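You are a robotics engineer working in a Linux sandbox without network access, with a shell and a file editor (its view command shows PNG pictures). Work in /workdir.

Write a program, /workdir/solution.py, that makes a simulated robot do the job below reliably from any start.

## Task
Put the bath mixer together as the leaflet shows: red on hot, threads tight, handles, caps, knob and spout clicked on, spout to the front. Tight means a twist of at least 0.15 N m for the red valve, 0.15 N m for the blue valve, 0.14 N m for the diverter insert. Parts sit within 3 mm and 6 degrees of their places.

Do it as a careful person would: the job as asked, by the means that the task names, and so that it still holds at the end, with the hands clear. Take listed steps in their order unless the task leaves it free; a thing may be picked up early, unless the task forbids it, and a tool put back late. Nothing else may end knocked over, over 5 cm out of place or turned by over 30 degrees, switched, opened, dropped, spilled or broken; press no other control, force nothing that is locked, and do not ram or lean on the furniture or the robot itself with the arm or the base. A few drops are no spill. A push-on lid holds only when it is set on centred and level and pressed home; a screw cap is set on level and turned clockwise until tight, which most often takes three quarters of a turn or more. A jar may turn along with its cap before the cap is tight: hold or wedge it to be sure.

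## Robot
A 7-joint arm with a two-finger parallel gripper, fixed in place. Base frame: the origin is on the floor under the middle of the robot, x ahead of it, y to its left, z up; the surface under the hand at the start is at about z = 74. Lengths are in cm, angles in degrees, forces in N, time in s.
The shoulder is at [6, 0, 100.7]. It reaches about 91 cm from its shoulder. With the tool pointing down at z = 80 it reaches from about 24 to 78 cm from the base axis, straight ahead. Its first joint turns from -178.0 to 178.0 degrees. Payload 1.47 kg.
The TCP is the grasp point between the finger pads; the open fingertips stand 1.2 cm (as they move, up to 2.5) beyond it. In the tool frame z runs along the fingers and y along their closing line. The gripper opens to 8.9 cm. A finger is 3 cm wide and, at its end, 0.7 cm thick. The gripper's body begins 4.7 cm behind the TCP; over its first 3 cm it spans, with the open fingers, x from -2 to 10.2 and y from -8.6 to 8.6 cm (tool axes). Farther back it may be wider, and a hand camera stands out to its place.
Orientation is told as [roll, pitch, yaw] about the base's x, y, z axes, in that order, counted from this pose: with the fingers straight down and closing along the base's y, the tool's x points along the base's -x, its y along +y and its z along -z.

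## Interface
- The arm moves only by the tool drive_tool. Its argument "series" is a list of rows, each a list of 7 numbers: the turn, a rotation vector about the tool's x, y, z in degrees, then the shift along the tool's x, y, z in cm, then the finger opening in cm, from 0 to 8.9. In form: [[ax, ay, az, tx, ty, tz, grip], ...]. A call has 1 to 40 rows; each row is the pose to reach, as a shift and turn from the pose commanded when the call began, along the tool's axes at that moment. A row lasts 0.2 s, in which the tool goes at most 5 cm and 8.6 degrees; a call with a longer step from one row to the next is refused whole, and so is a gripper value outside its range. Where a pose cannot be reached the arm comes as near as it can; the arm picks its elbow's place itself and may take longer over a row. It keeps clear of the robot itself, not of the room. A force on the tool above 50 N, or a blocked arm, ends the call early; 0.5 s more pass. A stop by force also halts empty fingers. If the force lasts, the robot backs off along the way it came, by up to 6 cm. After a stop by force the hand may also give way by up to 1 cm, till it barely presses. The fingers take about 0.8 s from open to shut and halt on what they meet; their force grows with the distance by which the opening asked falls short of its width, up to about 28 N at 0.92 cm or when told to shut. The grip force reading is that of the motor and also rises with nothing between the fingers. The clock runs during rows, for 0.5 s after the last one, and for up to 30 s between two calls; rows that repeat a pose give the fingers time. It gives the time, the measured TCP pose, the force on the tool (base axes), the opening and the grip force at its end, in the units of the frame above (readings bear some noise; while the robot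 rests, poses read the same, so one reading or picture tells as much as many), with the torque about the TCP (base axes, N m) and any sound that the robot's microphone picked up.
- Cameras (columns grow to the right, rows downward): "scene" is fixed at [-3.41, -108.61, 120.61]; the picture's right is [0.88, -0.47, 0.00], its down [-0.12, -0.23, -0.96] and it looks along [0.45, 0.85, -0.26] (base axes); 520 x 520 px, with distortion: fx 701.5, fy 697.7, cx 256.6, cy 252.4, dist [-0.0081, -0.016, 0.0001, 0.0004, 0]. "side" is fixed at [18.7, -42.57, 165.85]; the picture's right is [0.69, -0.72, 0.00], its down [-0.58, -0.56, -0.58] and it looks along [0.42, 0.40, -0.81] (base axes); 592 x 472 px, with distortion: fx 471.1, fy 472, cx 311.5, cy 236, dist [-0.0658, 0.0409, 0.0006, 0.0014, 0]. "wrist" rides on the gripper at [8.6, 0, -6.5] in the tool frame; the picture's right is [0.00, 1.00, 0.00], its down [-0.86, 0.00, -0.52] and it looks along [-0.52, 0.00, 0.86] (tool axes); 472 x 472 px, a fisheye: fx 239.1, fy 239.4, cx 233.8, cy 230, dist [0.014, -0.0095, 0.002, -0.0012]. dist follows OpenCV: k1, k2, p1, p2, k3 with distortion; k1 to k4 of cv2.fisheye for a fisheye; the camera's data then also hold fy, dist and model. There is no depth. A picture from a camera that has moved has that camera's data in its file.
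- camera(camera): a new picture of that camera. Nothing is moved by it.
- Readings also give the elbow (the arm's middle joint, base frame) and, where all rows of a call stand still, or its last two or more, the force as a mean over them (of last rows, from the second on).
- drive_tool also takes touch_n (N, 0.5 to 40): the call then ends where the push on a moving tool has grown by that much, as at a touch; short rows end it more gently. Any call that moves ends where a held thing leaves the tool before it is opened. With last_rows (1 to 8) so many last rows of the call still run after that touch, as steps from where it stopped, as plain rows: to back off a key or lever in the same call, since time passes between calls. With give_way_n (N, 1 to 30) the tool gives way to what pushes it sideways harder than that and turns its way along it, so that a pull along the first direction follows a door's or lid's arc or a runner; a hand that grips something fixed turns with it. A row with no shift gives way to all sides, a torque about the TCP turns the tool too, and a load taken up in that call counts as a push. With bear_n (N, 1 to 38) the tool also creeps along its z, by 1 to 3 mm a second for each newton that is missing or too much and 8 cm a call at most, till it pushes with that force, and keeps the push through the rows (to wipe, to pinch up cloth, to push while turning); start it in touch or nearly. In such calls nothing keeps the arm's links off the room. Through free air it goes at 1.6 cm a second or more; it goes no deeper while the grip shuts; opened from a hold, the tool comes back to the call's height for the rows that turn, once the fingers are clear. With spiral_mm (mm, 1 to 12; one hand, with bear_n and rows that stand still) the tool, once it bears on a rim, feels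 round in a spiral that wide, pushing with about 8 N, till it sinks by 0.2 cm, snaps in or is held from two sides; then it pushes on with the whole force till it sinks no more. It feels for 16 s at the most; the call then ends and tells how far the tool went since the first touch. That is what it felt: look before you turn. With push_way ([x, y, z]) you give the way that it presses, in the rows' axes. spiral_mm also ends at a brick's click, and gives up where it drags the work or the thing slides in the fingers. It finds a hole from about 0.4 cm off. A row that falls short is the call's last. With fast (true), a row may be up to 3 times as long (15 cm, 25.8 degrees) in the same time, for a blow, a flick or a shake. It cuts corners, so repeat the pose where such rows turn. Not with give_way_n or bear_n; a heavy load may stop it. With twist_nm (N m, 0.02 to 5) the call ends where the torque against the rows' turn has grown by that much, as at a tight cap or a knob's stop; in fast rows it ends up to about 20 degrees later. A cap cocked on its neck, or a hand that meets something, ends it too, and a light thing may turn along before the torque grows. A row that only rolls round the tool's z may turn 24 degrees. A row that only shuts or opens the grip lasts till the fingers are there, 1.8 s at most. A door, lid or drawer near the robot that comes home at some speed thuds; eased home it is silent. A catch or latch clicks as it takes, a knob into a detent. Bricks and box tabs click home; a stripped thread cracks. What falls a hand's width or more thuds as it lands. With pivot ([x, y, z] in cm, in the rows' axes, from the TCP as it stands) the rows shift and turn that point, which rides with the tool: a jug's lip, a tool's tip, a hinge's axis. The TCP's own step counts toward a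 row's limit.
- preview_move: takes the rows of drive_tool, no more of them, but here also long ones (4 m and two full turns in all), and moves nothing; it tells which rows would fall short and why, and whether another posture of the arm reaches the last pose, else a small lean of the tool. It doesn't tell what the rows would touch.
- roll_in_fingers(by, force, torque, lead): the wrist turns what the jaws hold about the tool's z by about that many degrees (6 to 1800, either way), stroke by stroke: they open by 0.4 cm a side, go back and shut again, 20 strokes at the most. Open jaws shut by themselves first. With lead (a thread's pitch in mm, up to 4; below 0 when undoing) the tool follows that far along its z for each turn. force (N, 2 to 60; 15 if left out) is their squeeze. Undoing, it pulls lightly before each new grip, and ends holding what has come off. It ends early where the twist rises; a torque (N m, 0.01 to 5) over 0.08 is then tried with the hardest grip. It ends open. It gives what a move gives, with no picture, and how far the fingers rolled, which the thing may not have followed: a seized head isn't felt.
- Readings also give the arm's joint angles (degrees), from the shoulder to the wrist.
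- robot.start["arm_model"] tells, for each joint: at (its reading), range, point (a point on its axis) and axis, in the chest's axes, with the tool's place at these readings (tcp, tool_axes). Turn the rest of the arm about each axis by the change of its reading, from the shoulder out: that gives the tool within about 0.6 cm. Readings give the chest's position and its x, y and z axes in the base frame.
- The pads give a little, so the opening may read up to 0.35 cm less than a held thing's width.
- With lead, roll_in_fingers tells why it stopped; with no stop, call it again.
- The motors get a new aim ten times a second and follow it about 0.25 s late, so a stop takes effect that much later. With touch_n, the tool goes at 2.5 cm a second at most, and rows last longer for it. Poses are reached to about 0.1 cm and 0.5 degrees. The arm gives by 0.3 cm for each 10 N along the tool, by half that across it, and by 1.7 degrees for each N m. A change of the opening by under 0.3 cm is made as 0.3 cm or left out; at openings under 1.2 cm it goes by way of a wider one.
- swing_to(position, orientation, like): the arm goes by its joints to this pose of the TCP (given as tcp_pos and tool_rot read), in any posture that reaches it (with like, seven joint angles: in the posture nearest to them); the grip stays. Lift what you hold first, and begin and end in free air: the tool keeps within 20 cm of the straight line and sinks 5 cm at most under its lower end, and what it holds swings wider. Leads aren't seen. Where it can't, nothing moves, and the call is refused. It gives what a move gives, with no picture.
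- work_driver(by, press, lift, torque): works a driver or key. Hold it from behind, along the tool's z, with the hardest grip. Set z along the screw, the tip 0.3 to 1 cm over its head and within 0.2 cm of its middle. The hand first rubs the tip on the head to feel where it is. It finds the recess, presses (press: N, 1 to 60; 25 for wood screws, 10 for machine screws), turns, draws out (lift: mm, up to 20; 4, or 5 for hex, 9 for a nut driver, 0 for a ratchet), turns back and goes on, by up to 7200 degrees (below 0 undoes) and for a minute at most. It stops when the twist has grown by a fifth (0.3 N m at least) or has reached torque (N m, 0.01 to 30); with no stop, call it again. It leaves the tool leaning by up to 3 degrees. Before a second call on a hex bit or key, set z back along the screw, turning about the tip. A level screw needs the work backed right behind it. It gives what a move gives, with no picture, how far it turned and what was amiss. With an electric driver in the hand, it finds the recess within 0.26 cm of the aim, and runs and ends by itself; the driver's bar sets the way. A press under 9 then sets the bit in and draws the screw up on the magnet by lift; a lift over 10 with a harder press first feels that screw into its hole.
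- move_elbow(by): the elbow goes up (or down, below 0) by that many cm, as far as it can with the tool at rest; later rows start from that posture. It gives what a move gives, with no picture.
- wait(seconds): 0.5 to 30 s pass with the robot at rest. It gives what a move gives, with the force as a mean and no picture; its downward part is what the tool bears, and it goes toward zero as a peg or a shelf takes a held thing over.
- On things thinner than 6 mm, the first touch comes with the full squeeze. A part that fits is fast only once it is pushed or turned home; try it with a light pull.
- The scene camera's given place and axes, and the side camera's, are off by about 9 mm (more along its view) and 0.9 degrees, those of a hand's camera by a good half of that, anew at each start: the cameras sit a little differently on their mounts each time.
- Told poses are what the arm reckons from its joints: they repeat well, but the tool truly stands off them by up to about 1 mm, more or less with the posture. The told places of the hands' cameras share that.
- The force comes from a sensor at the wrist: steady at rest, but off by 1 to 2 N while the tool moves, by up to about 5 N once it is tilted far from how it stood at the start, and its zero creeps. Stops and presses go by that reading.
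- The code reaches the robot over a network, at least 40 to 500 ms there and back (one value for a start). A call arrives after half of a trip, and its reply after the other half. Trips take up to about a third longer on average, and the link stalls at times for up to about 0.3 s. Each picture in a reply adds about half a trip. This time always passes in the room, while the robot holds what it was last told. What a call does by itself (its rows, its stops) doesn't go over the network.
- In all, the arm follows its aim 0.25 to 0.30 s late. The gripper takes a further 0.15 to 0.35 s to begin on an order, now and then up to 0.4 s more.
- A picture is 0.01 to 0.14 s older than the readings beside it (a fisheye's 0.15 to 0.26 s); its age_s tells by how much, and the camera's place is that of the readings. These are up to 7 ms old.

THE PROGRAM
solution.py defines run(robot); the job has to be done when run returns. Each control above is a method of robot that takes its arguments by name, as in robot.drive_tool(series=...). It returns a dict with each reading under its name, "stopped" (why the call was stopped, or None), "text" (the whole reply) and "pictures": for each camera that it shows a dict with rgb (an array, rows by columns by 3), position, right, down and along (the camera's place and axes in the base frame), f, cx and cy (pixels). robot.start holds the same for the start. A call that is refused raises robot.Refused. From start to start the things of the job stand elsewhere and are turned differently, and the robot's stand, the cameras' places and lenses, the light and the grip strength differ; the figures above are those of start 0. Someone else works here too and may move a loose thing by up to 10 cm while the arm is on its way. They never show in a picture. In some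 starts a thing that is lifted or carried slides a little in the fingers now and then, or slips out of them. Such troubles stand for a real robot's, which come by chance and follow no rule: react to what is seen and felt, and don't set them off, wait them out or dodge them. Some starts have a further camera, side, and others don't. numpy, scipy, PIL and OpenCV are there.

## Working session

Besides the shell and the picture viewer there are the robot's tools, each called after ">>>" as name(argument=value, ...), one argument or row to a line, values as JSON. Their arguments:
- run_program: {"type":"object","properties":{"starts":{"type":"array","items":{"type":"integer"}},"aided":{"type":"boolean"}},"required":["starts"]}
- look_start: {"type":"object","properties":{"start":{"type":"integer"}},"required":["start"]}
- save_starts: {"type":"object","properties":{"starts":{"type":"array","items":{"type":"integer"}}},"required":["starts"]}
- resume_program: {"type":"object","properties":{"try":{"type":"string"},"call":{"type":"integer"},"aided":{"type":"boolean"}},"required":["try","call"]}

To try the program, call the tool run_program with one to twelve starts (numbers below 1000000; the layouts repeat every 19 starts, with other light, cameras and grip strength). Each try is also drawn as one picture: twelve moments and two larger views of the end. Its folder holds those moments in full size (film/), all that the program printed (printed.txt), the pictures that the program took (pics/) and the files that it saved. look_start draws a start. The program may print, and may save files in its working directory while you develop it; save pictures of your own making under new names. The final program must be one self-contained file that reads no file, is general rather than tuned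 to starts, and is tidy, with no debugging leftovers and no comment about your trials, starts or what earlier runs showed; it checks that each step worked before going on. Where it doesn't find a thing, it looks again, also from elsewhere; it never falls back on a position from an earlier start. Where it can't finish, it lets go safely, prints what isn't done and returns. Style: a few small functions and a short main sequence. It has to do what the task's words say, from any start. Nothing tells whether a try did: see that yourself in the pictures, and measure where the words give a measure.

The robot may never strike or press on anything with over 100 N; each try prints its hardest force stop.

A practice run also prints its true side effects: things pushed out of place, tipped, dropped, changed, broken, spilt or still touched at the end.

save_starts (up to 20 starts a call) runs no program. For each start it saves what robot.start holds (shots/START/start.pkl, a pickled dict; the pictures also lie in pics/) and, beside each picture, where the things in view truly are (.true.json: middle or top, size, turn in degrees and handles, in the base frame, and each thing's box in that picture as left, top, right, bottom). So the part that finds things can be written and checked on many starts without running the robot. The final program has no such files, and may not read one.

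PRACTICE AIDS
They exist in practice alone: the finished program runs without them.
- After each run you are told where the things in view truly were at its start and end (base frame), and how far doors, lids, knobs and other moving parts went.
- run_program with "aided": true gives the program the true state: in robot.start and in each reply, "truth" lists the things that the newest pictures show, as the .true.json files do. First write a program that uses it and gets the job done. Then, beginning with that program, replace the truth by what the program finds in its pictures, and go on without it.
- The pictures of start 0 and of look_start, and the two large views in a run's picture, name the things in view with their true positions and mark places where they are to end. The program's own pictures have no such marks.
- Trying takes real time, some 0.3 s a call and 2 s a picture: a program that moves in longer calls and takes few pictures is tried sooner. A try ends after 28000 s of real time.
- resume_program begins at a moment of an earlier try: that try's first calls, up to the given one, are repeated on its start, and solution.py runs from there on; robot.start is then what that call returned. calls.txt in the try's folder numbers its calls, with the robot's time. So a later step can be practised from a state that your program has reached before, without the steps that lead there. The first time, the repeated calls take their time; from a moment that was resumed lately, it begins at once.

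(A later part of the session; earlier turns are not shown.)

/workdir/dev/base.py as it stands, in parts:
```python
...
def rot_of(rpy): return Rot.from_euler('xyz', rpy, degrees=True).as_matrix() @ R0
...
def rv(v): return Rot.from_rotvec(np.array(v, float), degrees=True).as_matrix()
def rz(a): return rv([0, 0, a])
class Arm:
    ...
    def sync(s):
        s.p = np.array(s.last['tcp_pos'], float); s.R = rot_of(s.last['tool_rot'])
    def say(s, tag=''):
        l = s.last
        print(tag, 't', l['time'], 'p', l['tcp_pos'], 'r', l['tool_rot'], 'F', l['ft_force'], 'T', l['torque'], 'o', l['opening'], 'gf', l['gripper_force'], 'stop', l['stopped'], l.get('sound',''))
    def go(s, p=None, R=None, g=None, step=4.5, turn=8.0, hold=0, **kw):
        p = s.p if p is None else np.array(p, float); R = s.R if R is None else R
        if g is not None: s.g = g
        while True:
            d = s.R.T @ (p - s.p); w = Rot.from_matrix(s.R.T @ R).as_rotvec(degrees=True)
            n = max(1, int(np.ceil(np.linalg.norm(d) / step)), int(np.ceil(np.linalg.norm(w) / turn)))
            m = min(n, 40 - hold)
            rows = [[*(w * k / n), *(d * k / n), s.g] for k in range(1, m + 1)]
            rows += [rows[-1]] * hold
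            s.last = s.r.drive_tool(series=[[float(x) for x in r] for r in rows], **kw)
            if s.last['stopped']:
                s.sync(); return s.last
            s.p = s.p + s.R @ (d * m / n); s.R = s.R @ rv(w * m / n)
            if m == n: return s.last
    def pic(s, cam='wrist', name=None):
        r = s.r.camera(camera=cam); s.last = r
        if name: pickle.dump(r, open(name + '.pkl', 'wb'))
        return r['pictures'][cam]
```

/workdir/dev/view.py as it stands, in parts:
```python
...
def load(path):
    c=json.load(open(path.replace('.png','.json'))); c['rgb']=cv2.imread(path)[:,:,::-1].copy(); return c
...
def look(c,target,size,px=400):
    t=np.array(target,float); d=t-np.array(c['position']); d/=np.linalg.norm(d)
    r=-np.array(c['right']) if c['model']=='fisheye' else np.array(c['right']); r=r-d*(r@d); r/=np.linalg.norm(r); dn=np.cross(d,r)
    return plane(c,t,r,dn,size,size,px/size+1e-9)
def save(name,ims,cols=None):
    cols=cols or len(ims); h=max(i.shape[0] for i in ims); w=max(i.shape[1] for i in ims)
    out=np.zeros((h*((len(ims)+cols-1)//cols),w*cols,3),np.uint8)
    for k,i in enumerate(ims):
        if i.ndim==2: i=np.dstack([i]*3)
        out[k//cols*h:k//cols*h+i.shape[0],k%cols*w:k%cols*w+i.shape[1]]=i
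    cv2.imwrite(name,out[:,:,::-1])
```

View /tmp/a.png

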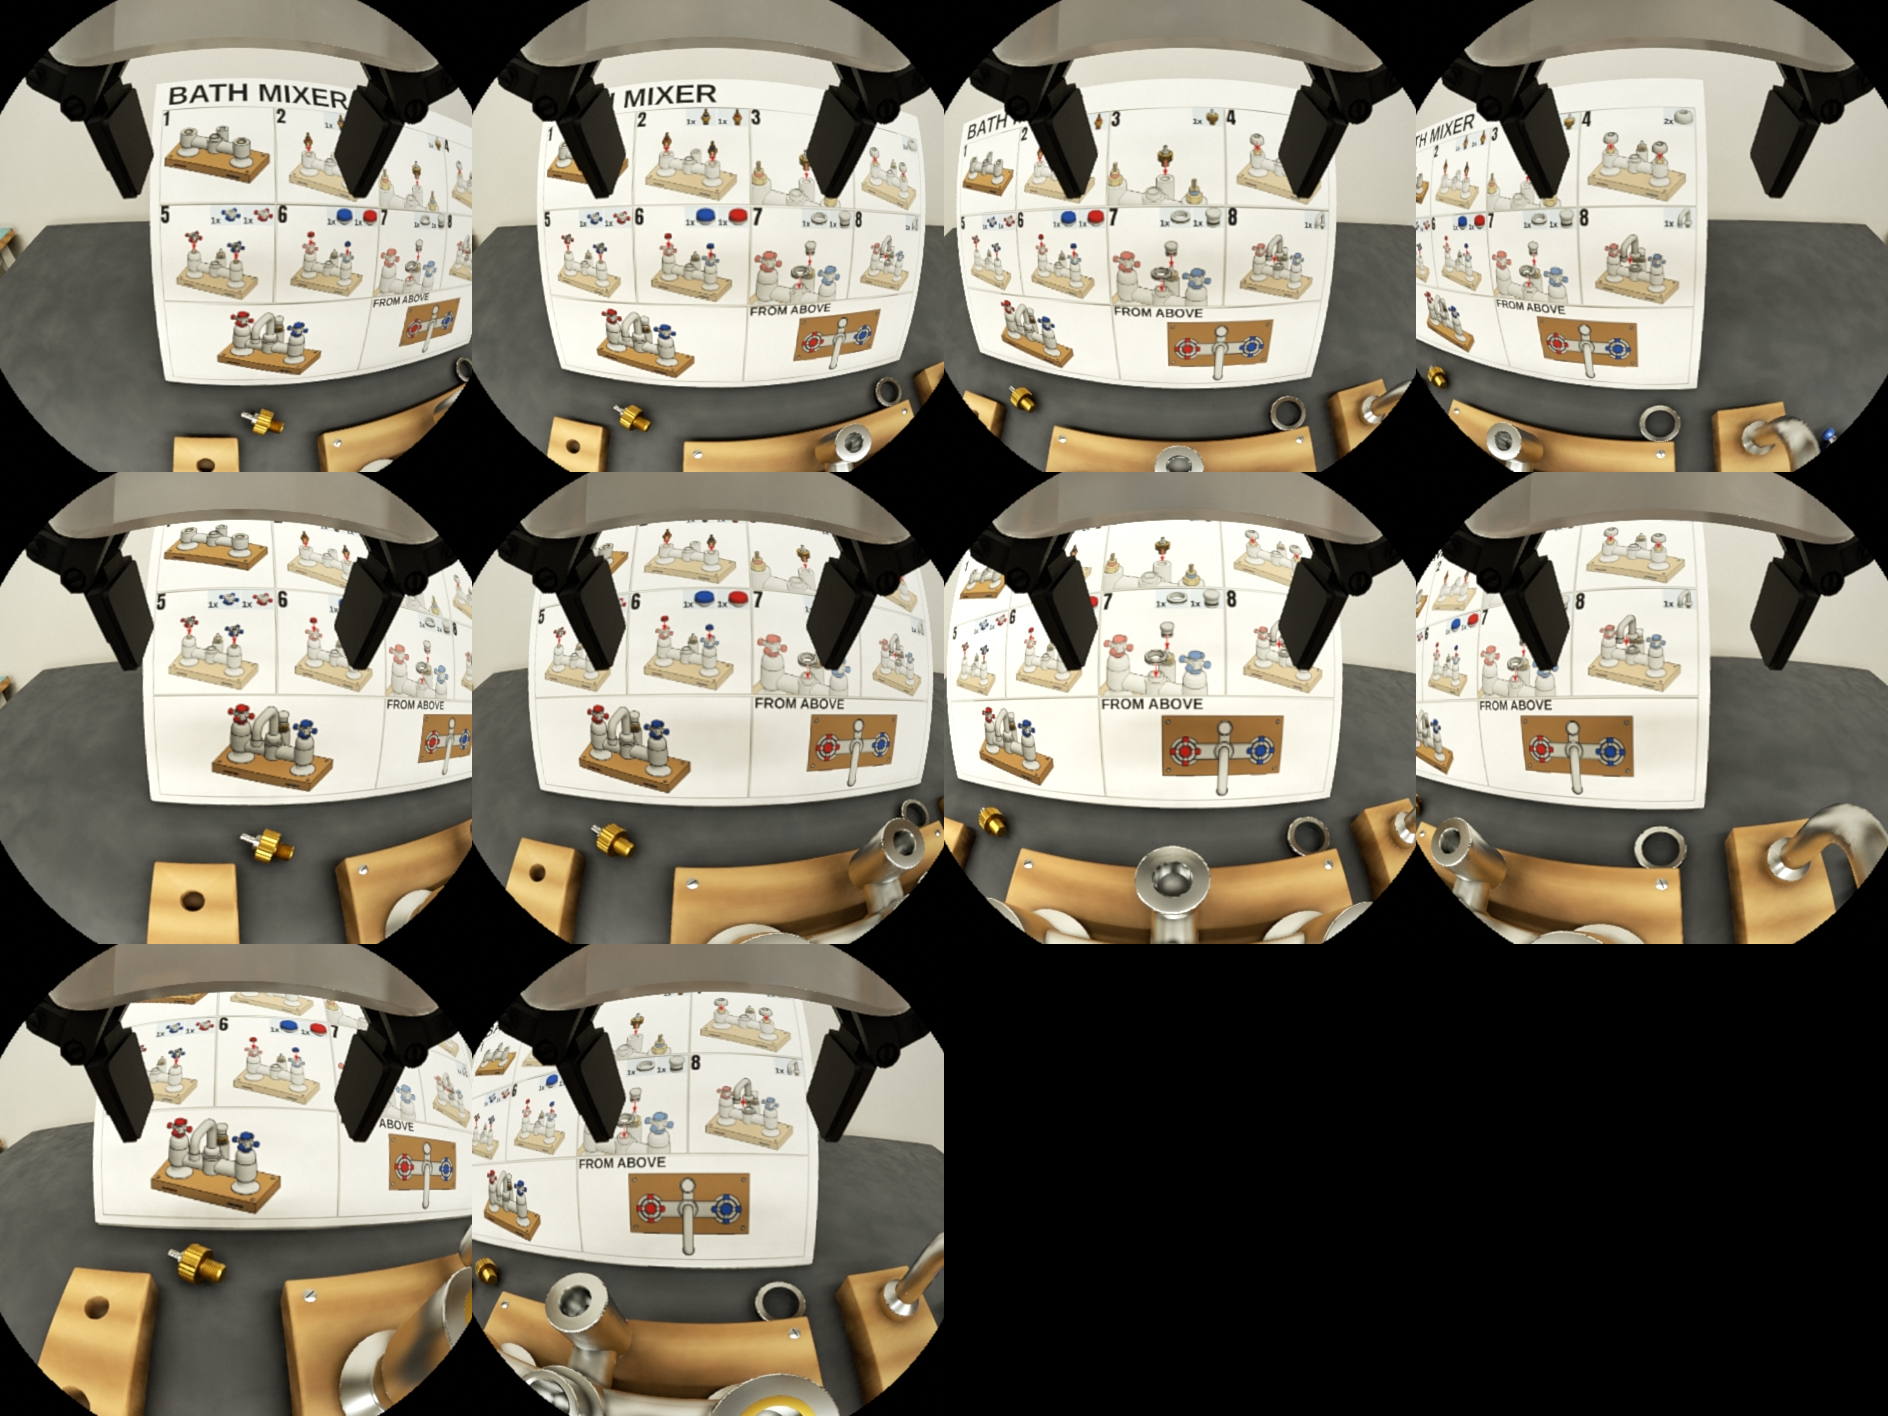

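```bash
cd /workdir/dev; python3 -c "
from view import *
import glob
f=sorted(glob.glob('../runs/003_start3/pics/*wrist.png'))
cs=[load(x)['rgb'][::-1,::-1] for x in f][1:]
def cr(i,x,y,s=130): return cv2.resize(cs[i][y-s//2:y+s//2,x-s//2:x+s//2],(480,480),interpolation=cv2.INTER_CUBIC)
save('/tmp/a.png',[cr(0,218,155),cr(1,222,155),cr(2,222,155),cr(3,218,155),cr(4,212,170),cr(5,215,170),cr(6,220,170),cr(7,215,170),cr(8,215,222,160),cr(9,217,265,160)],4)
"
```

```text
(no output)
```

View /tmp/a.png

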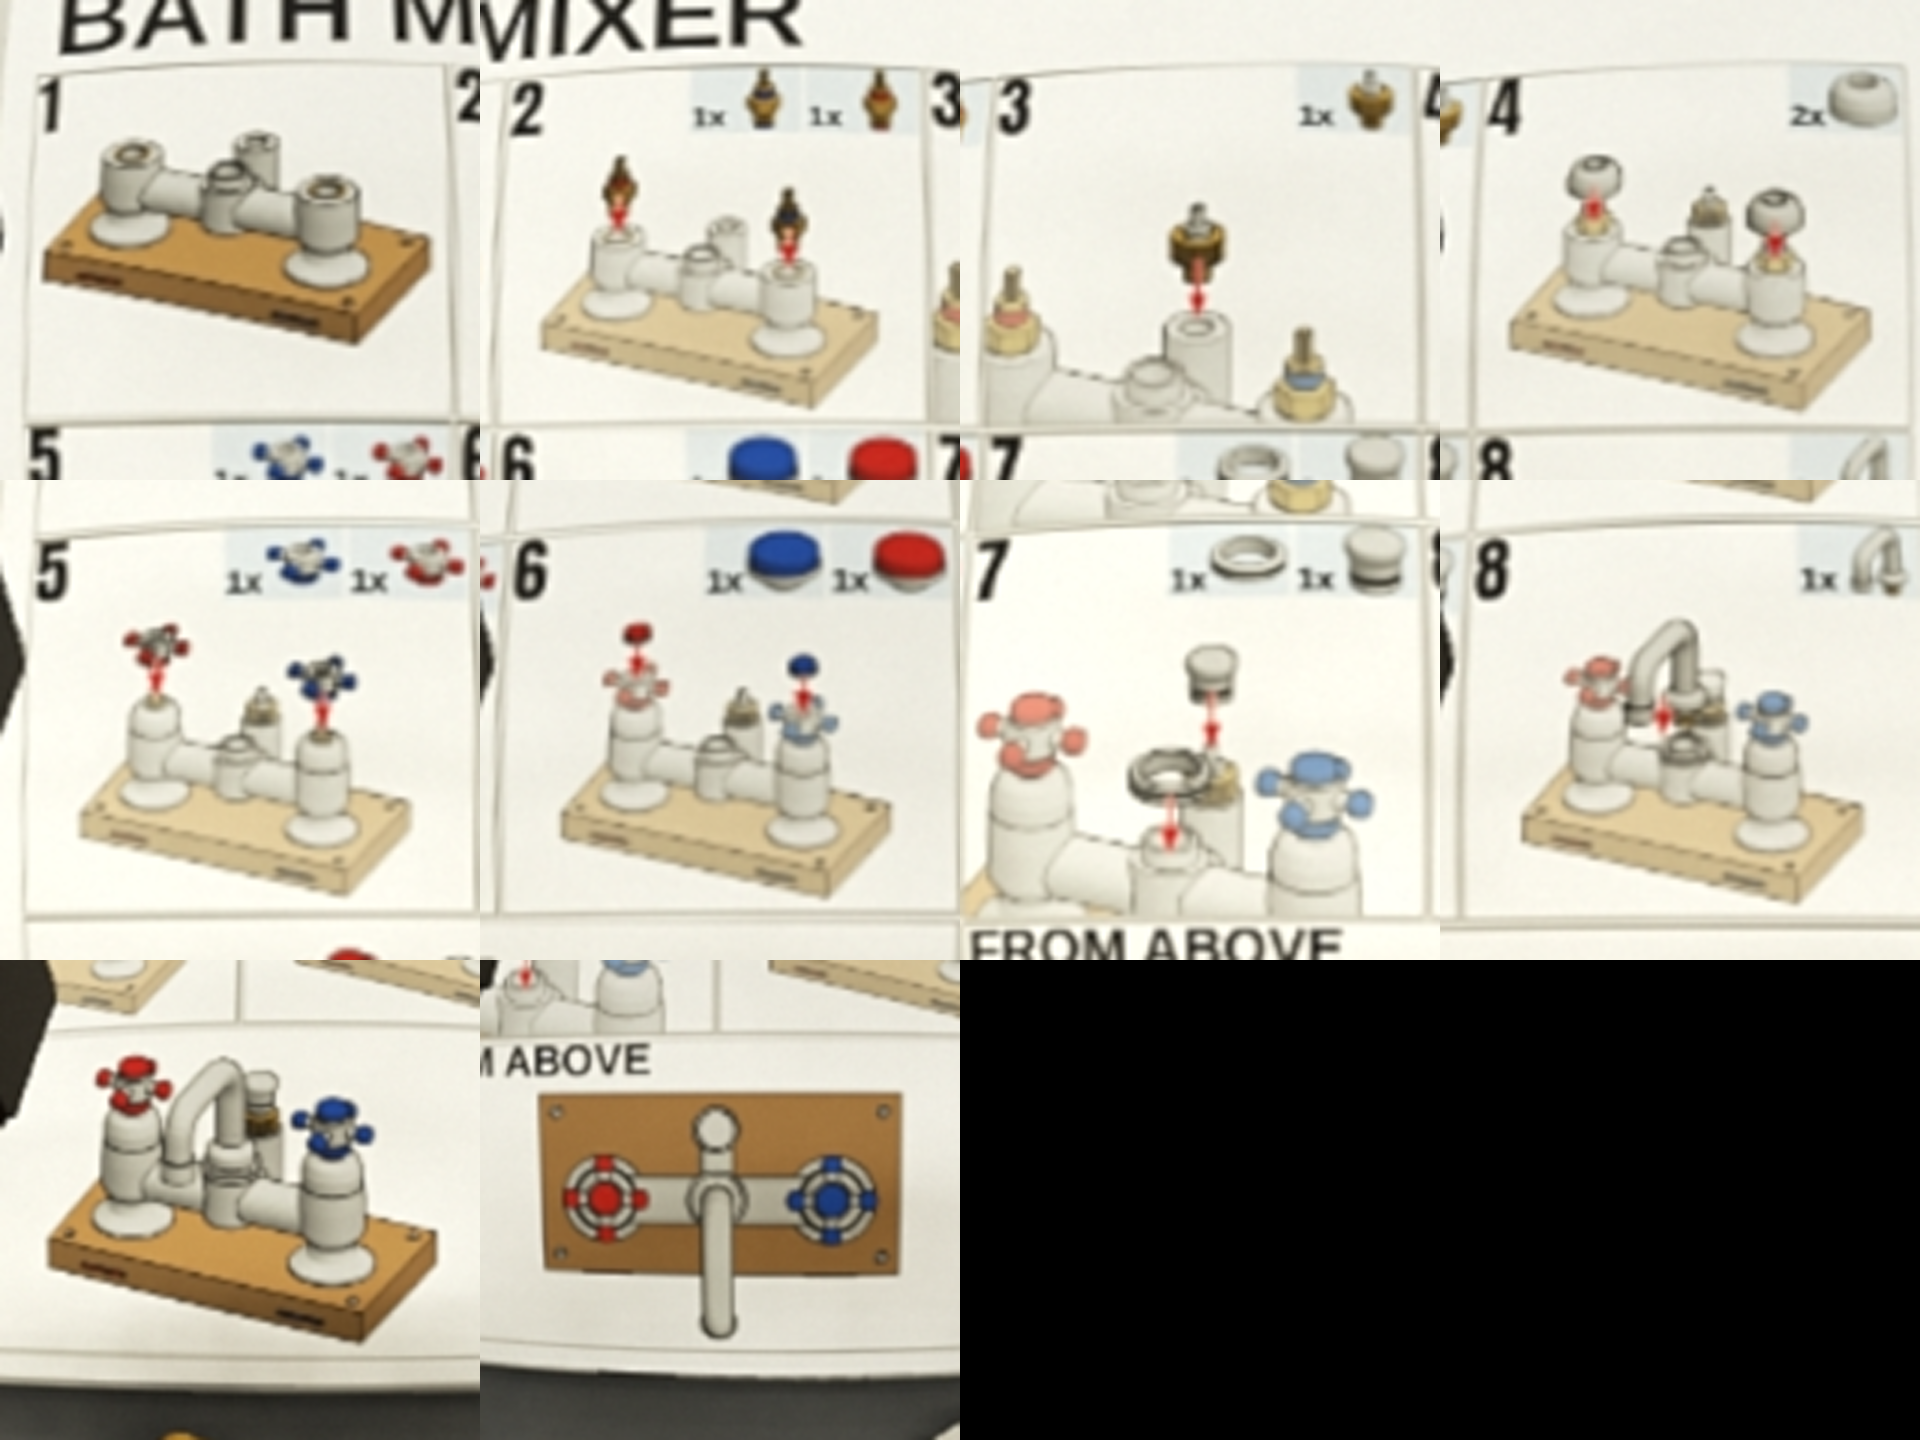

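>>> save_starts(
  starts=[23,28,31,42,47,50,22,41,19,38,1904,1909,1912,1907,190004,190009,190012,190003,500001,777777],
)

```text
shots/23: start.pkl, pics/000_scene.true.json, pics/000_wrist.true.json, pics/000_side.true.json
shots/28: start.pkl, pics/000_scene.true.json, pics/000_wrist.true.json, pics/000_side.true.json
shots/31: start.pkl, pics/000_scene.true.json, pics/000_wrist.true.json, pics/000_side.true.json
shots/42: start.pkl, pics/000_scene.true.json, pics/000_wrist.true.json, pics/000_side.true.json
shots/47: start.pkl, pics/000_scene.true.json, pics/000_wrist.true.json, pics/000_side.true.json
shots/50: start.pkl, pics/000_scene.true.json, pics/000_wrist.true.json, pics/000_side.true.json
shots/22: start.pkl, pics/000_scene.true.json, pics/000_wrist.true.json, pics/000_side.true.json
shots/41: start.pkl, pics/000_scene.true.json, pics/000_wrist.true.json, pics/000_side.true.json
shots/19: start.pkl, pics/000_scene.true.json, pics/000_wrist.true.json, pics/000_side.true.json
shots/38: start.pkl, pics/000_scene.true.json, pics/000_wrist.true.json, pics/000_side.true.json
shots/1904: start.pkl, pics/000_scene.true.json, pics/000_wrist.true.json, pics/000_side.true.json
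shots/1909: start.pkl, pics/000_scene.true.json, pics/000_wrist.true.json, pics/000_side.true.json
shots/1912: start.pkl, pics/000_scene.true.json, pics/000_wrist.true.json, pics/000_side.true.json
shots/1907: start.pkl, pics/000_scene.true.json, pics/000_wrist.true.json, pics/000_side.true.json
shots/190004: start.pkl, pics/000_scene.true.json, pics/000_wrist.true.json, pics/000_side.true.json
shots/190009: start.pkl, pics/000_scene.true.json, pics/000_wrist.true.json, pics/000_side.true.json
shots/190012: start.pkl, pics/000_scene.true.json, pics/000_wrist.true.json, pics/000_side.true.json
shots/190003: start.pkl, pics/000_scene.true.json, pics/000_wrist.true.json, pics/000_side.true.json
shots/500001: start.pkl, pics/000_scene.true.json, pics/000_wrist.true.json, pics/000_side.true.json
shots/777777: start.pkl, pics/000_scene.true.json, pics/000_wrist.true.json, pics/000_side.true.json
```

```bash
cd /workdir/dev && cat > truth.py <<'EOF'
import pickle, json, glob, os, numpy as np
def things(s):
    T={}
    for f in glob.glob(f'/workdir/shots/{s}/pics/*.true.json'):
        for x in json.load(open(f))['things']: T[(x['name'],tuple(x['centre']))]=x
    return [T[k] for k in sorted(T)]
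if __name__=='__main__':
  for s in sorted(map(int,os.listdir('/workdir/shots')),key=lambda s:(s%19,s)):
    if s%19 not in (0,3,4,9,12,7) and s<19: continue
    d=pickle.load(open(f'/workdir/shots/{s}/start.pkl','rb'))
    print(s,s%19,d['tcp_pos'],len(d['pictures']),d['pictures']['wrist']['f'],d['pictures']['wrist']['rgb'].shape[:2],[(x['centre'],x['yaw'],x['tilt']) for x in things(s) if x['name'] in('swan spout','diverter insert','red valve')])
EOF
python3 truth.py
```

```text
0 0 [41.2, 16.7, 105.09] 3 239.1 (472, 472) [([64.5, -14.6, 75.2], 154.0, 90), ([48.6, 27.7, 75.2], 149.0, 90), ([66.1, -23.4, 80.5], -103.0, 0)]
19 0 [36.24, -30.39, 107.47] 3 239.1 (472, 472) [([64.5, -14.7, 75.2], 154.0, 90), ([48.6, 27.7, 75.2], 149.0, 90), ([66.1, -23.4, 80.5], -103.0, 0)]
38 0 [43.6, 6.61, 101.54] 3 239.1 (472, 472) [([64.5, -14.6, 75.2], 154.0, 90), ([48.6, 27.7, 75.2], 149.0, 90), ([66.1, -23.4, 80.5], -103.0, 0)]
3 3 [53.3, 3.23, 104.3] 3 239.1 (472, 472) [([76.0, 16.5, 75.2], -115.0, 90), ([56.2, 8.8, 75.2], -136.0, 90), ([69.1, -20.1, 80.5], -92.0, 0)]
22 3 [29.17, 31.47, 105.14] 3 239.1 (472, 472) [([76.0, 16.5, 75.2], -115.0, 90), ([56.2, 8.8, 75.2], -136.0, 90), ([69.1, -20.1, 80.5], -92.0, 0)]
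41 3 [39.88, -21.96, 109.81] 3 239.1 (472, 472) [([76.0, 16.5, 75.2], -115.0, 90), ([56.2, 8.8, 75.2], -136.0, 90), ([69.1, -20.1, 80.5], -92.0, 0)]
190003 3 [51.01, -1.14, 101.77] 3 239.1 (472, 472) [([76.0, 16.5, 75.2], -115.0, 90), ([56.2, 8.8, 75.2], -136.0, 90), ([69.1, -20.1, 80.5], -92.0, 0)]
4 4 [43.84, -14.85, 108.32] 3 239.1 (472, 472) [([54.0, -1.7, 75.4], -172.0, 63), ([68.4, 38.1, 75.2], 96.0, 90), ([59.4, -13.2, 77.1], -114.0, 40)]
23 4 [38.54, 16.58, 101.65] 3 239.1 (472, 472) [([54.0, -1.7, 75.4], -172.0, 63), ([68.4, 38.1, 75.2], 96.0, 90), ([59.4, -13.2, 77.1], -114.0, 40)]
42 4 [43.81, 2.56, 103.28] 3 239.1 (472, 472) [([54.0, -1.7, 75.4], -172.0, 63), ([68.4, 38.1, 75.2], 96.0, 90), ([59.4, -13.2, 77.1], -114.0, 40)]
1904 4 [38.6, -6.58, 107.05] 3 239.1 (472, 472) [([54.0, -1.7, 75.4], -172.0, 63), ([68.4, 38.1, 75.2], 96.0, 90), ([59.4, -13.2, 77.1], -114.0, 40)]
190004 4 [46.45, -21.85, 106.62] 3 239.1 (472, 472) [([54.0, -1.7, 75.4], -172.0, 63), ([68.4, 38.1, 75.2], 96.0, 90), ([59.4, -13.2, 77.1], -114.0, 40)]
7 7 [42.37, 24.22, 105.84] 3 239.1 (472, 472) [([50.4, -11.3, 75.2], -30.0, 90), ([45.2, -0.6, 75.2], -178.0, 90), ([65.7, -26.0, 80.5], -83.0, 0)]
1907 7 [45.49, -27.98, 103.52] 3 239.1 (472, 472) [([50.4, -11.3, 75.2], -30.0, 90), ([45.2, -0.6, 75.2], -178.0, 90), ([65.7, -26.0, 80.5], -83.0, 0)]
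9 9 [42.47, -18.41, 101.49] 3 239.1 (472, 472) [([47.0, 2.5, 75.2], -118.0, 90), ([77.8, 16.8, 75.2], -33.0, 90), ([59.5, -20.6, 78.5], 6.0, 15)]
28 9 [46.29, -21.62, 111.5] 3 239.1 (472, 472) [([47.0, 2.5, 75.2], -118.0, 90), ([77.8, 16.8, 75.2], -33.0, 90), ([59.5, -20.6, 78.5], 6.0, 15)]
47 9 [40.08, 23.07, 109.15] 3 239.1 (472, 472) [([47.0, 2.5, 75.2], -118.0, 90), ([77.8, 16.8, 75.2], -33.0, 90), ([59.5, -20.6, 78.5], 6.0, 15)]
1909 9 [52.15, -1.94, 101.7] 3 239.1 (472, 472) [([47.0, 2.5, 75.2], -118.0, 90), ([77.8, 16.8, 75.2], -33.0, 90), ([59.5, -20.6, 78.5], 6.0, 15)]
190009 9 [39.22, 24.53, 104.51] 3 239.1 (472, 472) [([47.0, 2.5, 75.2], -118.0, 90), ([77.8, 16.8, 75.2], -33.0, 90), ([59.5, -20.6, 78.5], 6.0, 15)]
12 12 [39.93, -23.4, 107.9] 3 239.1 (472, 472) [([74.5, 19.3, 75.2], -44.0, 90), ([67.6, 31.9, 75.2], 153.0, 90), ([59.3, -19.8, 78.6], 2.0, 13)]
31 12 [25.28, 26.32, 106.98] 3 239.1 (472, 472) [([74.5, 19.3, 75.2], -44.0, 90), ([67.6, 31.9, 75.2], 153.0, 90), ([59.3, -19.8, 78.6], 2.0, 13)]
50 12 [36.5, -28.45, 111.02] 3 239.1 (472, 472) [([74.5, 19.3, 75.2], -44.0, 90), ([67.6, 31.9, 75.2], 153.0, 90), ([59.3, -19.8, 78.6], 2.0, 13)]
1912 12 [36.06, -29.02, 108.43] 3 239.1 (472, 472) [([74.5, 19.3, 75.2], -44.0, 90), ([67.6, 31.9, 75.2], 153.0, 90), ([59.3, -19.8, 78.6], 2.0, 13)]
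190012 12 [36.25, 15.85, 111.07] 3 239.1 (472, 472) [([74.5, 19.3, 75.2], -44.0, 90), ([67.6, 31.9, 75.2], 153.0, 90), ([59.3, -19.8, 78.6], 2.0, 13)]
777777 12 [43.94, -9.95, 110.46] 3 239.1 (472, 472) [([74.5, 19.3, 75.2], -44.0, 90), ([67.6, 31.9, 75.2], 153.0, 90), ([59.3, -19.8, 78.6], 2.0, 13)]
500001 16 [44.95, 28.79, 103.56] 3 239.1 (472, 472) [([72.1, 8.5, 75.2], 122.0, 90), ([41.4, 10.4, 75.2], -7.0, 90), ([65.7, -10.5, 80.5], -71.0, 0)]
```

```bash
cd /workdir/dev && python3 - <<'EOF'
s=open('base.py').read()
s=s.replace("""            if m == n: return s.last
""","""            if m == n:
                if np.linalg.norm(s.p - s.last['tcp_pos']) > 0.5 and np.linalg.norm(s.last['ft_force'])<4:
                    print('SHORT', s.p.round(1), s.last['tcp_pos']); s.sync()
                return s.last
""")
s+='''
    def aim(s, target, dist, pitch, yaw=0, off=0):
        R = rz(yaw) @ rot_of([0, pitch, 0])
        al = rv([0,off,0])@np.array([-0.517, 0, 0.856])
        return np.array(target) - R @ (np.array([8.6, 0, -6.5]) + dist * al), R
'''
open('base.py','w').write(s)
EOF
cat > e3.py <<'EOF'
def run(robot):
    a = Arm(robot)
    def shot(t,d,pt,yaw=0,up=None):
        p,R=a.aim(t,d,pt,yaw)
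        if up: a.go([a.p[0],a.p[1],max(up,a.p[2])]); a.go([p[0],p[1],max(up,p[2])],R)
        a.go(p,R,hold=1); a.pic(); print(len([f for f in os.listdir('pics') if f.endswith('wrist.png')])-1,t,d,pt,yaw,a.last['tcp_pos'],a.last['stopped'])
    c=[66,0,76]
    for pt,yaw in ((0,0),(25,0),(-25,0),(0,45),(0,-45),(10,90),(10,-90)):
        shot(c,30,pt,yaw,up=97)
    for y in (-8,0,8):
        shot([67,y,82],14,30,0,up=95)
    shot([67,0,80],20,-45,0,up=95)
    for t in ([42.9,0.9,75],[39.8,12.6,75],[49.4,-25.8,75],[57.2,-5.1,75],[56.2,8.8,75],[63.8,29,75]):
        shot(t,13,20,0,up=95)
        shot(t,13,-10,0)
    for t,yw in (([42.9,0.9,75],0),([39.8,12.6,75],-76),([49.4,-25.8,75],0),([63.8,29,75],45)):
        shot(t,9,-40,yw,up=95)
    shot([69,-20,81],17,0,0,up=98)
    shot([69,-20,81],17,-20,60,up=98)
    shot([69,-20,81],17,0,-80,up=98)
    a.go([a.p[0],a.p[1],100])
    a.go([55,5,105], rot_of([0,0,0])); a.say()
EOF
cat base.py e3.py > ../solution.py
```

```text
(no output)
```

>>> run_program(
  starts=[3],
)

```text
start 3: the program crashed; ended at 4 s after 4 calls; force stops 0; side effects: none; picture: runs/005_start3/film.png
truly, at the start (base frame, cm): chrome shroud middle [40.3, 34.6, 75.1], turned -114.0 degrees; chrome shroud middle [42.9, 0.9, 75.1], turned 144.0 degrees; spout ring middle [76.0, -11.8, 74.5], turned -92.0 degrees; red valve middle [56.2, 8.8, 75.2], turned -136.0 degrees; blue valve middle [39.8, 12.6, 75.2], turned -166.0 degrees; red cross handle middle [49.4, -25.8, 75.3], turned -74.0 degrees; blue cross handle middle [69.1, -29.5, 75.3], turned -69.0 degrees; red index cap middle [57.2, -5.1, 74.8], turned -70.0 degrees; blue index cap middle [58.4, -15.5, 74.8], turned 84.0 degrees; diverter insert middle [76.0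, 16.5, 75.2], turned -115.0 degrees; diverter knob middle [63.8, 29.0, 75.2], turned -79.0 degrees; swan spout middle [69.1, -20.1, 80.5], turned -92.0 degrees; valve holder middle [65.7, 21.1, 75.2], turned -87.0 degrees; spout holder middle [69.3, -20.1, 76.9], turned -92.0 degrees; leaflet middle [89.8, 5.3, 87.3], turned -91.0 degrees
truly, at the end (base frame, cm): chrome shroud middle [40.3, 34.6, 75.1], turned -114.0 degrees; chrome shroud middle [42.9, 0.9, 75.1], turned 144.0 degrees; spout ring middle [76.0, -11.8, 74.5], turned -92.0 degrees; red valve middle [56.2, 8.8, 75.2], turned -136.0 degrees; blue valve middle [39.8, 12.6, 75.2], turned -166.0 degrees; red cross handle middle [49.4, -25.8, 75.3], turned -74.0 degrees; blue cross handle middle [69.1, -29.5, 75.3], turned -69.0 degrees; red index cap middle [57.2, -5.1, 74.8], turned -70.0 degrees; blue index cap middle [58.4, -15.5, 74.8], turned 84.0 degrees; diverter insert middle [76.0, 16.5, 75.2], turned -115.0 degrees; diverter knob middle [63.8, 29.0, 75.2], turned -79.0 degrees; swan spout middle [69.1, -20.1, 80.5], turned -92.0 degrees; spout holder middle [69.3, -20.1, 76.9], turned -92.0 degrees; valve holder middle [65.7, 21.1, 75.2], turned -87.0 degrees; leaflet middle [89.8, 5.3, 87.3], turned -91.0 degrees
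Traceback (most recent call last):
  File "solution.py", line 50, in run
    shot(c,30,pt,yaw,up=97)
    ~~~~^^^^^^^^^^^^^^^^^^^
  File "solution.py", line 47, in shot
    a.go(p,R,hold=1); a.pic(); print(len([f for f in os.listdir('pics') if f.endswith('wrist.png')])-1,t,d,pt,yaw,a.last['tcp_pos'],a.last['stopped'])
                                                                                                                  ~~~~~~^^^^^^^^^^^
KeyError: 'tcp_pos'
```

```bash
cd /workdir/dev && python3 - <<'EOF'
s=open('base.py').read()
s=s.replace("""        r = s.r.camera(camera=cam); s.last = r
        if name: pickle.dump(r, open(name + '.pkl', 'wb'))
""","""        r = s.r.camera(camera=cam)
        c = dict(r['pictures'][cam]); c['tcp'] = s.last['tcp_pos']; c['rpy'] = s.last['tool_rot']; c['opening'] = s.last['opening']; c['truth']=r.get('truth')
        pickle.dump(c, open('v%03d.pkl' % s.n, 'wb')); s.n += 1
        if name: print('pic', s.n-1, name)
""")
open('base.py','w').write(s)
s=open('e3.py').read()
s=s.replace("len([f for f in os.listdir('pics') if f.endswith('wrist.png')])-1","a.n-1")
open('e3.py','w').write(s)
EOF
cat >> view.py <<'EOF'
import pickle,glob
def run(n):
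    d=glob.glob('/workdir/runs/%03d_*'%n)[0]
    return [pickle.load(open(f,'rb')) for f in sorted(glob.glob(d+'/v*.pkl'))]
EOF
cat base.py e3.py > ../solution.py
```

```text
(no output)
```

>>> run_program(
  starts=[3],
)

```text
start 3: the program ran to its end; ended at 135 s after 110 calls; force stops 0; side effects: none; picture: runs/006_start3/film.png
truly, at the start (base frame, cm): chrome shroud middle [40.3, 34.6, 75.1], turned -114.0 degrees; chrome shroud middle [42.9, 0.9, 75.1], turned 144.0 degrees; spout ring middle [76.0, -11.8, 74.5], turned -92.0 degrees; red valve middle [56.2, 8.8, 75.2], turned -136.0 degrees; blue valve middle [39.8, 12.6, 75.2], turned -166.0 degrees; red cross handle middle [49.4, -25.8, 75.3], turned -74.0 degrees; blue cross handle middle [69.1, -29.5, 75.3], turned -69.0 degrees; red index cap middle [57.2, -5.1, 74.8], turned -70.0 degrees; blue index cap middle [58.4, -15.5, 74.8], turned 84.0 degrees; diverter insert middle [76.0, 16.5, 75.2], turned -115.0 degrees; diverter knob middle [63.8, 29.0, 75.2], turned -79.0 degrees; swan spout middle [69.1, -20.1, 80.5], turned -92.0 degrees; valve holder middle [65.7, 21.1, 75.2], turned -87.0 degrees; spout holder middle [69.3, -20.1, 76.9], turned -92.0 degrees; leaflet middle [89.8, 5.3, 87.3], turned -91.0 degrees
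truly, at the end (base frame, cm): chrome shroud middle [40.3, 34.6, 75.1], turned -114.0 degrees; chrome shroud middle [42.9, 0.9, 75.1], turned 144.0 degrees; spout ring middle [76.0, -11.8, 74.5], turned -92.0 degrees; red valve middle [56.2, 8.8, 75.2], turned -136.0 degrees; blue valve middle [39.8, 12.6, 75.2], turned -166.0 degrees; red cross handle middle [49.4, -25.8, 75.3], turned -74.0 degrees; blue cross handle middle [69.1, -29.5, 75.3], turned -69.0 degrees; red index cap middle [57.2, -5.1, 74.8], turned -70.0 degrees; blue index cap middle [58.4, -15.5, 74.8], turned 84.0 degrees; diverter insert middle [76.0, 16.5, 75.2], turned -115.0 degrees; diverter knob middle [63.8, 29.0, 75.2], turned -79.0 degrees; swan spout middle [69.1, -20.1, 80.5], turned -92.0 degrees; valve holder middle [65.7, 21.1, 75.2], turned -87.0 degrees; leaflet middle [89.8, 5.3, 87.3], turned -91.0 degrees; spout holder middle [69.3, -20.1, 76.9], turned -92.0 degrees
[67.8 -0.  96.3] [65.77, -0.01, 97.02]
1 [66, 0, 76] 30 25 0 [65.77, -0.01, 97.02] None
2 [66, 0, 76] 30 -25 0 [51.63, -0.05, 90.46] None
3 [66, 0, 76] 30 0 45 [61.12, -4.9, 95.2] None
SHORT [61.1  4.9 97. ] [61.12, 3.78, 96.92]
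SHORT [61.1  4.9 95.2] [61.12, 3.76, 96.91]
4 [66, 0, 76] 30 0 -45 [61.12, 3.76, 96.91] None
5 [66, 0, 76] 30 10 90 [65.95, -3.52, 96.07] None
SHORT [66.   3.5 97. ] [65.97, 0.91, 96.95]
SHORT [66.   3.5 96.1] [65.98, 0.95, 96.97]
6 [66, 0, 76] 30 10 -90 [65.98, 0.95, 96.97] None
SHORT [70.9 -8.  95. ] [66.98, -1.11, 96.45]
SHORT [70.9 -8.  86.1] [67.35, -1.88, 95.25]
7 [67, -8, 82] 14 30 0 [67.35, -1.88, 95.25] None
SHORT [70.9 -0.  95. ] [67.26, -1.88, 95.26]
SHORT [70.9  0.  86.1] [67.36, -1.79, 94.65]
8 [67, 0, 82] 14 30 0 [67.36, -1.79, 94.65] None
SHORT [70.9  8.  95. ] [67.32, -1.66, 94.95]
SHORT [70.9  8.  86.1] [67.27, -1.19, 94.59]
9 [67, 8, 82] 14 30 0 [67.27, -1.19, 94.59] None
10 [67, 0, 80] 20 -45 0 [58.19, -0.06, 86.26] None
11 [42.9, 0.9, 75] 13 20 0 [46.22, 0.92, 78.71] None
12 [42.9, 0.9, 75] 13 -10 0 [43.91, 0.85, 79.93] None
13 [39.8, 12.6, 75] 13 20 0 [43.11, 12.6, 78.69] None
14 [39.8, 12.6, 75] 13 -10 0 [40.86, 12.61, 79.92] None
15 [49.4, -25.8, 75] 13 20 0 [52.58, -25.82, 78.71] None
16 [49.4, -25.8, 75] 13 -10 0 [50.36, -25.81, 80.02] None
17 [57.2, -5.1, 75] 13 20 0 [60.44, -5.18, 78.72] None
18 [57.2, -5.1, 75] 13 -10 0 [58.17, -5.1, 79.94] None
19 [56.2, 8.8, 75] 13 20 0 [59.48, 8.74, 78.65] None
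20 [56.2, 8.8, 75] 13 -10 0 [57.18, 8.77, 79.92] None
SHORT [67.1 29.  95. ] [63.95, 22.28, 94.93]
SHORT [67.1 29.  78.7] [64.02, 22.78, 93.89]
21 [63.8, 29, 75] 13 20 0 [64.02, 22.78, 93.89] None
22 [63.8, 29, 75] 13 -10 0 [64.79, 28.99, 79.88] None
SHORT [45.1  0.9 78.5] [45.19, 0.91, 94.42]
23 [42.9, 0.9, 75] 9 -40 0 [45.19, 0.91, 94.42] None
SHORT [40.3 10.4 95. ] [43.26, 4.64, 95.08]
SHORT [40.3 10.4 78.5] [43.25, 4.56, 94.94]
24 [39.8, 12.6, 75] 9 -40 -76 [43.25, 4.56, 94.94] None
25 [49.4, -25.8, 75] 9 -40 0 [51.5, -25.75, 78.35] None
26 [63.8, 29, 75] 9 -40 45 [65.35, 30.62, 78.4] None
27 [69, -20, 81] 17 0 0 [68.69, -20.02, 88.94] None
28 [69, -20, 81] 17 -20 60 [67.41, -22.54, 88.42] None
SHORT [ 69.  -19.8  98. ] [68.52, -20.57, 97.97]
SHORT [ 69.  -19.8  89.1] [68.52, -20.56, 97.97]
29 [69, -20, 81] 17 0 -80 [68.52, -20.56, 97.97] None
SHORT [ 68.5 -20.6 100. ] [68.55, -20.47, 98.66]
 t 135.4 p [54.85, 5.02, 105.11] r [0.1, -0.3, 0.1] F [0.0, 0.1, 0.5] T [-0.01, -0.01, 0.0] o 8.88 gf 0.1 stop None
```

```bash
cd /workdir/dev; python3 -c "
from view import *
cs=run(6)
T={11:[42.9,0.9,75],13:[39.8,12.6,75],15:[49.4,-25.8,75],17:[57.2,-5.1,75],19:[56.2,8.8,75],21:[63.8,29,75]}
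ims=[]
for i in (11,13,15,17,19): ims+=[look(cs[i],T[i],8,360),look(cs[i+1],T[i],8,360)]
ims+=[look(cs[22],T[21],8,360),look(cs[25],T[15],8,360),look(cs[26],T[21],8,360),look(cs[27],[69,-20,81],18,360),look(cs[28],[69,-20,81],18,360)]
save('/tmp/a.png',ims,5)
save('/tmp/b.png',[cs[i]['rgb'][::-1,::-1] for i in (0,1,2,8,10,28)],3)
"
```

```text
(no output)
```

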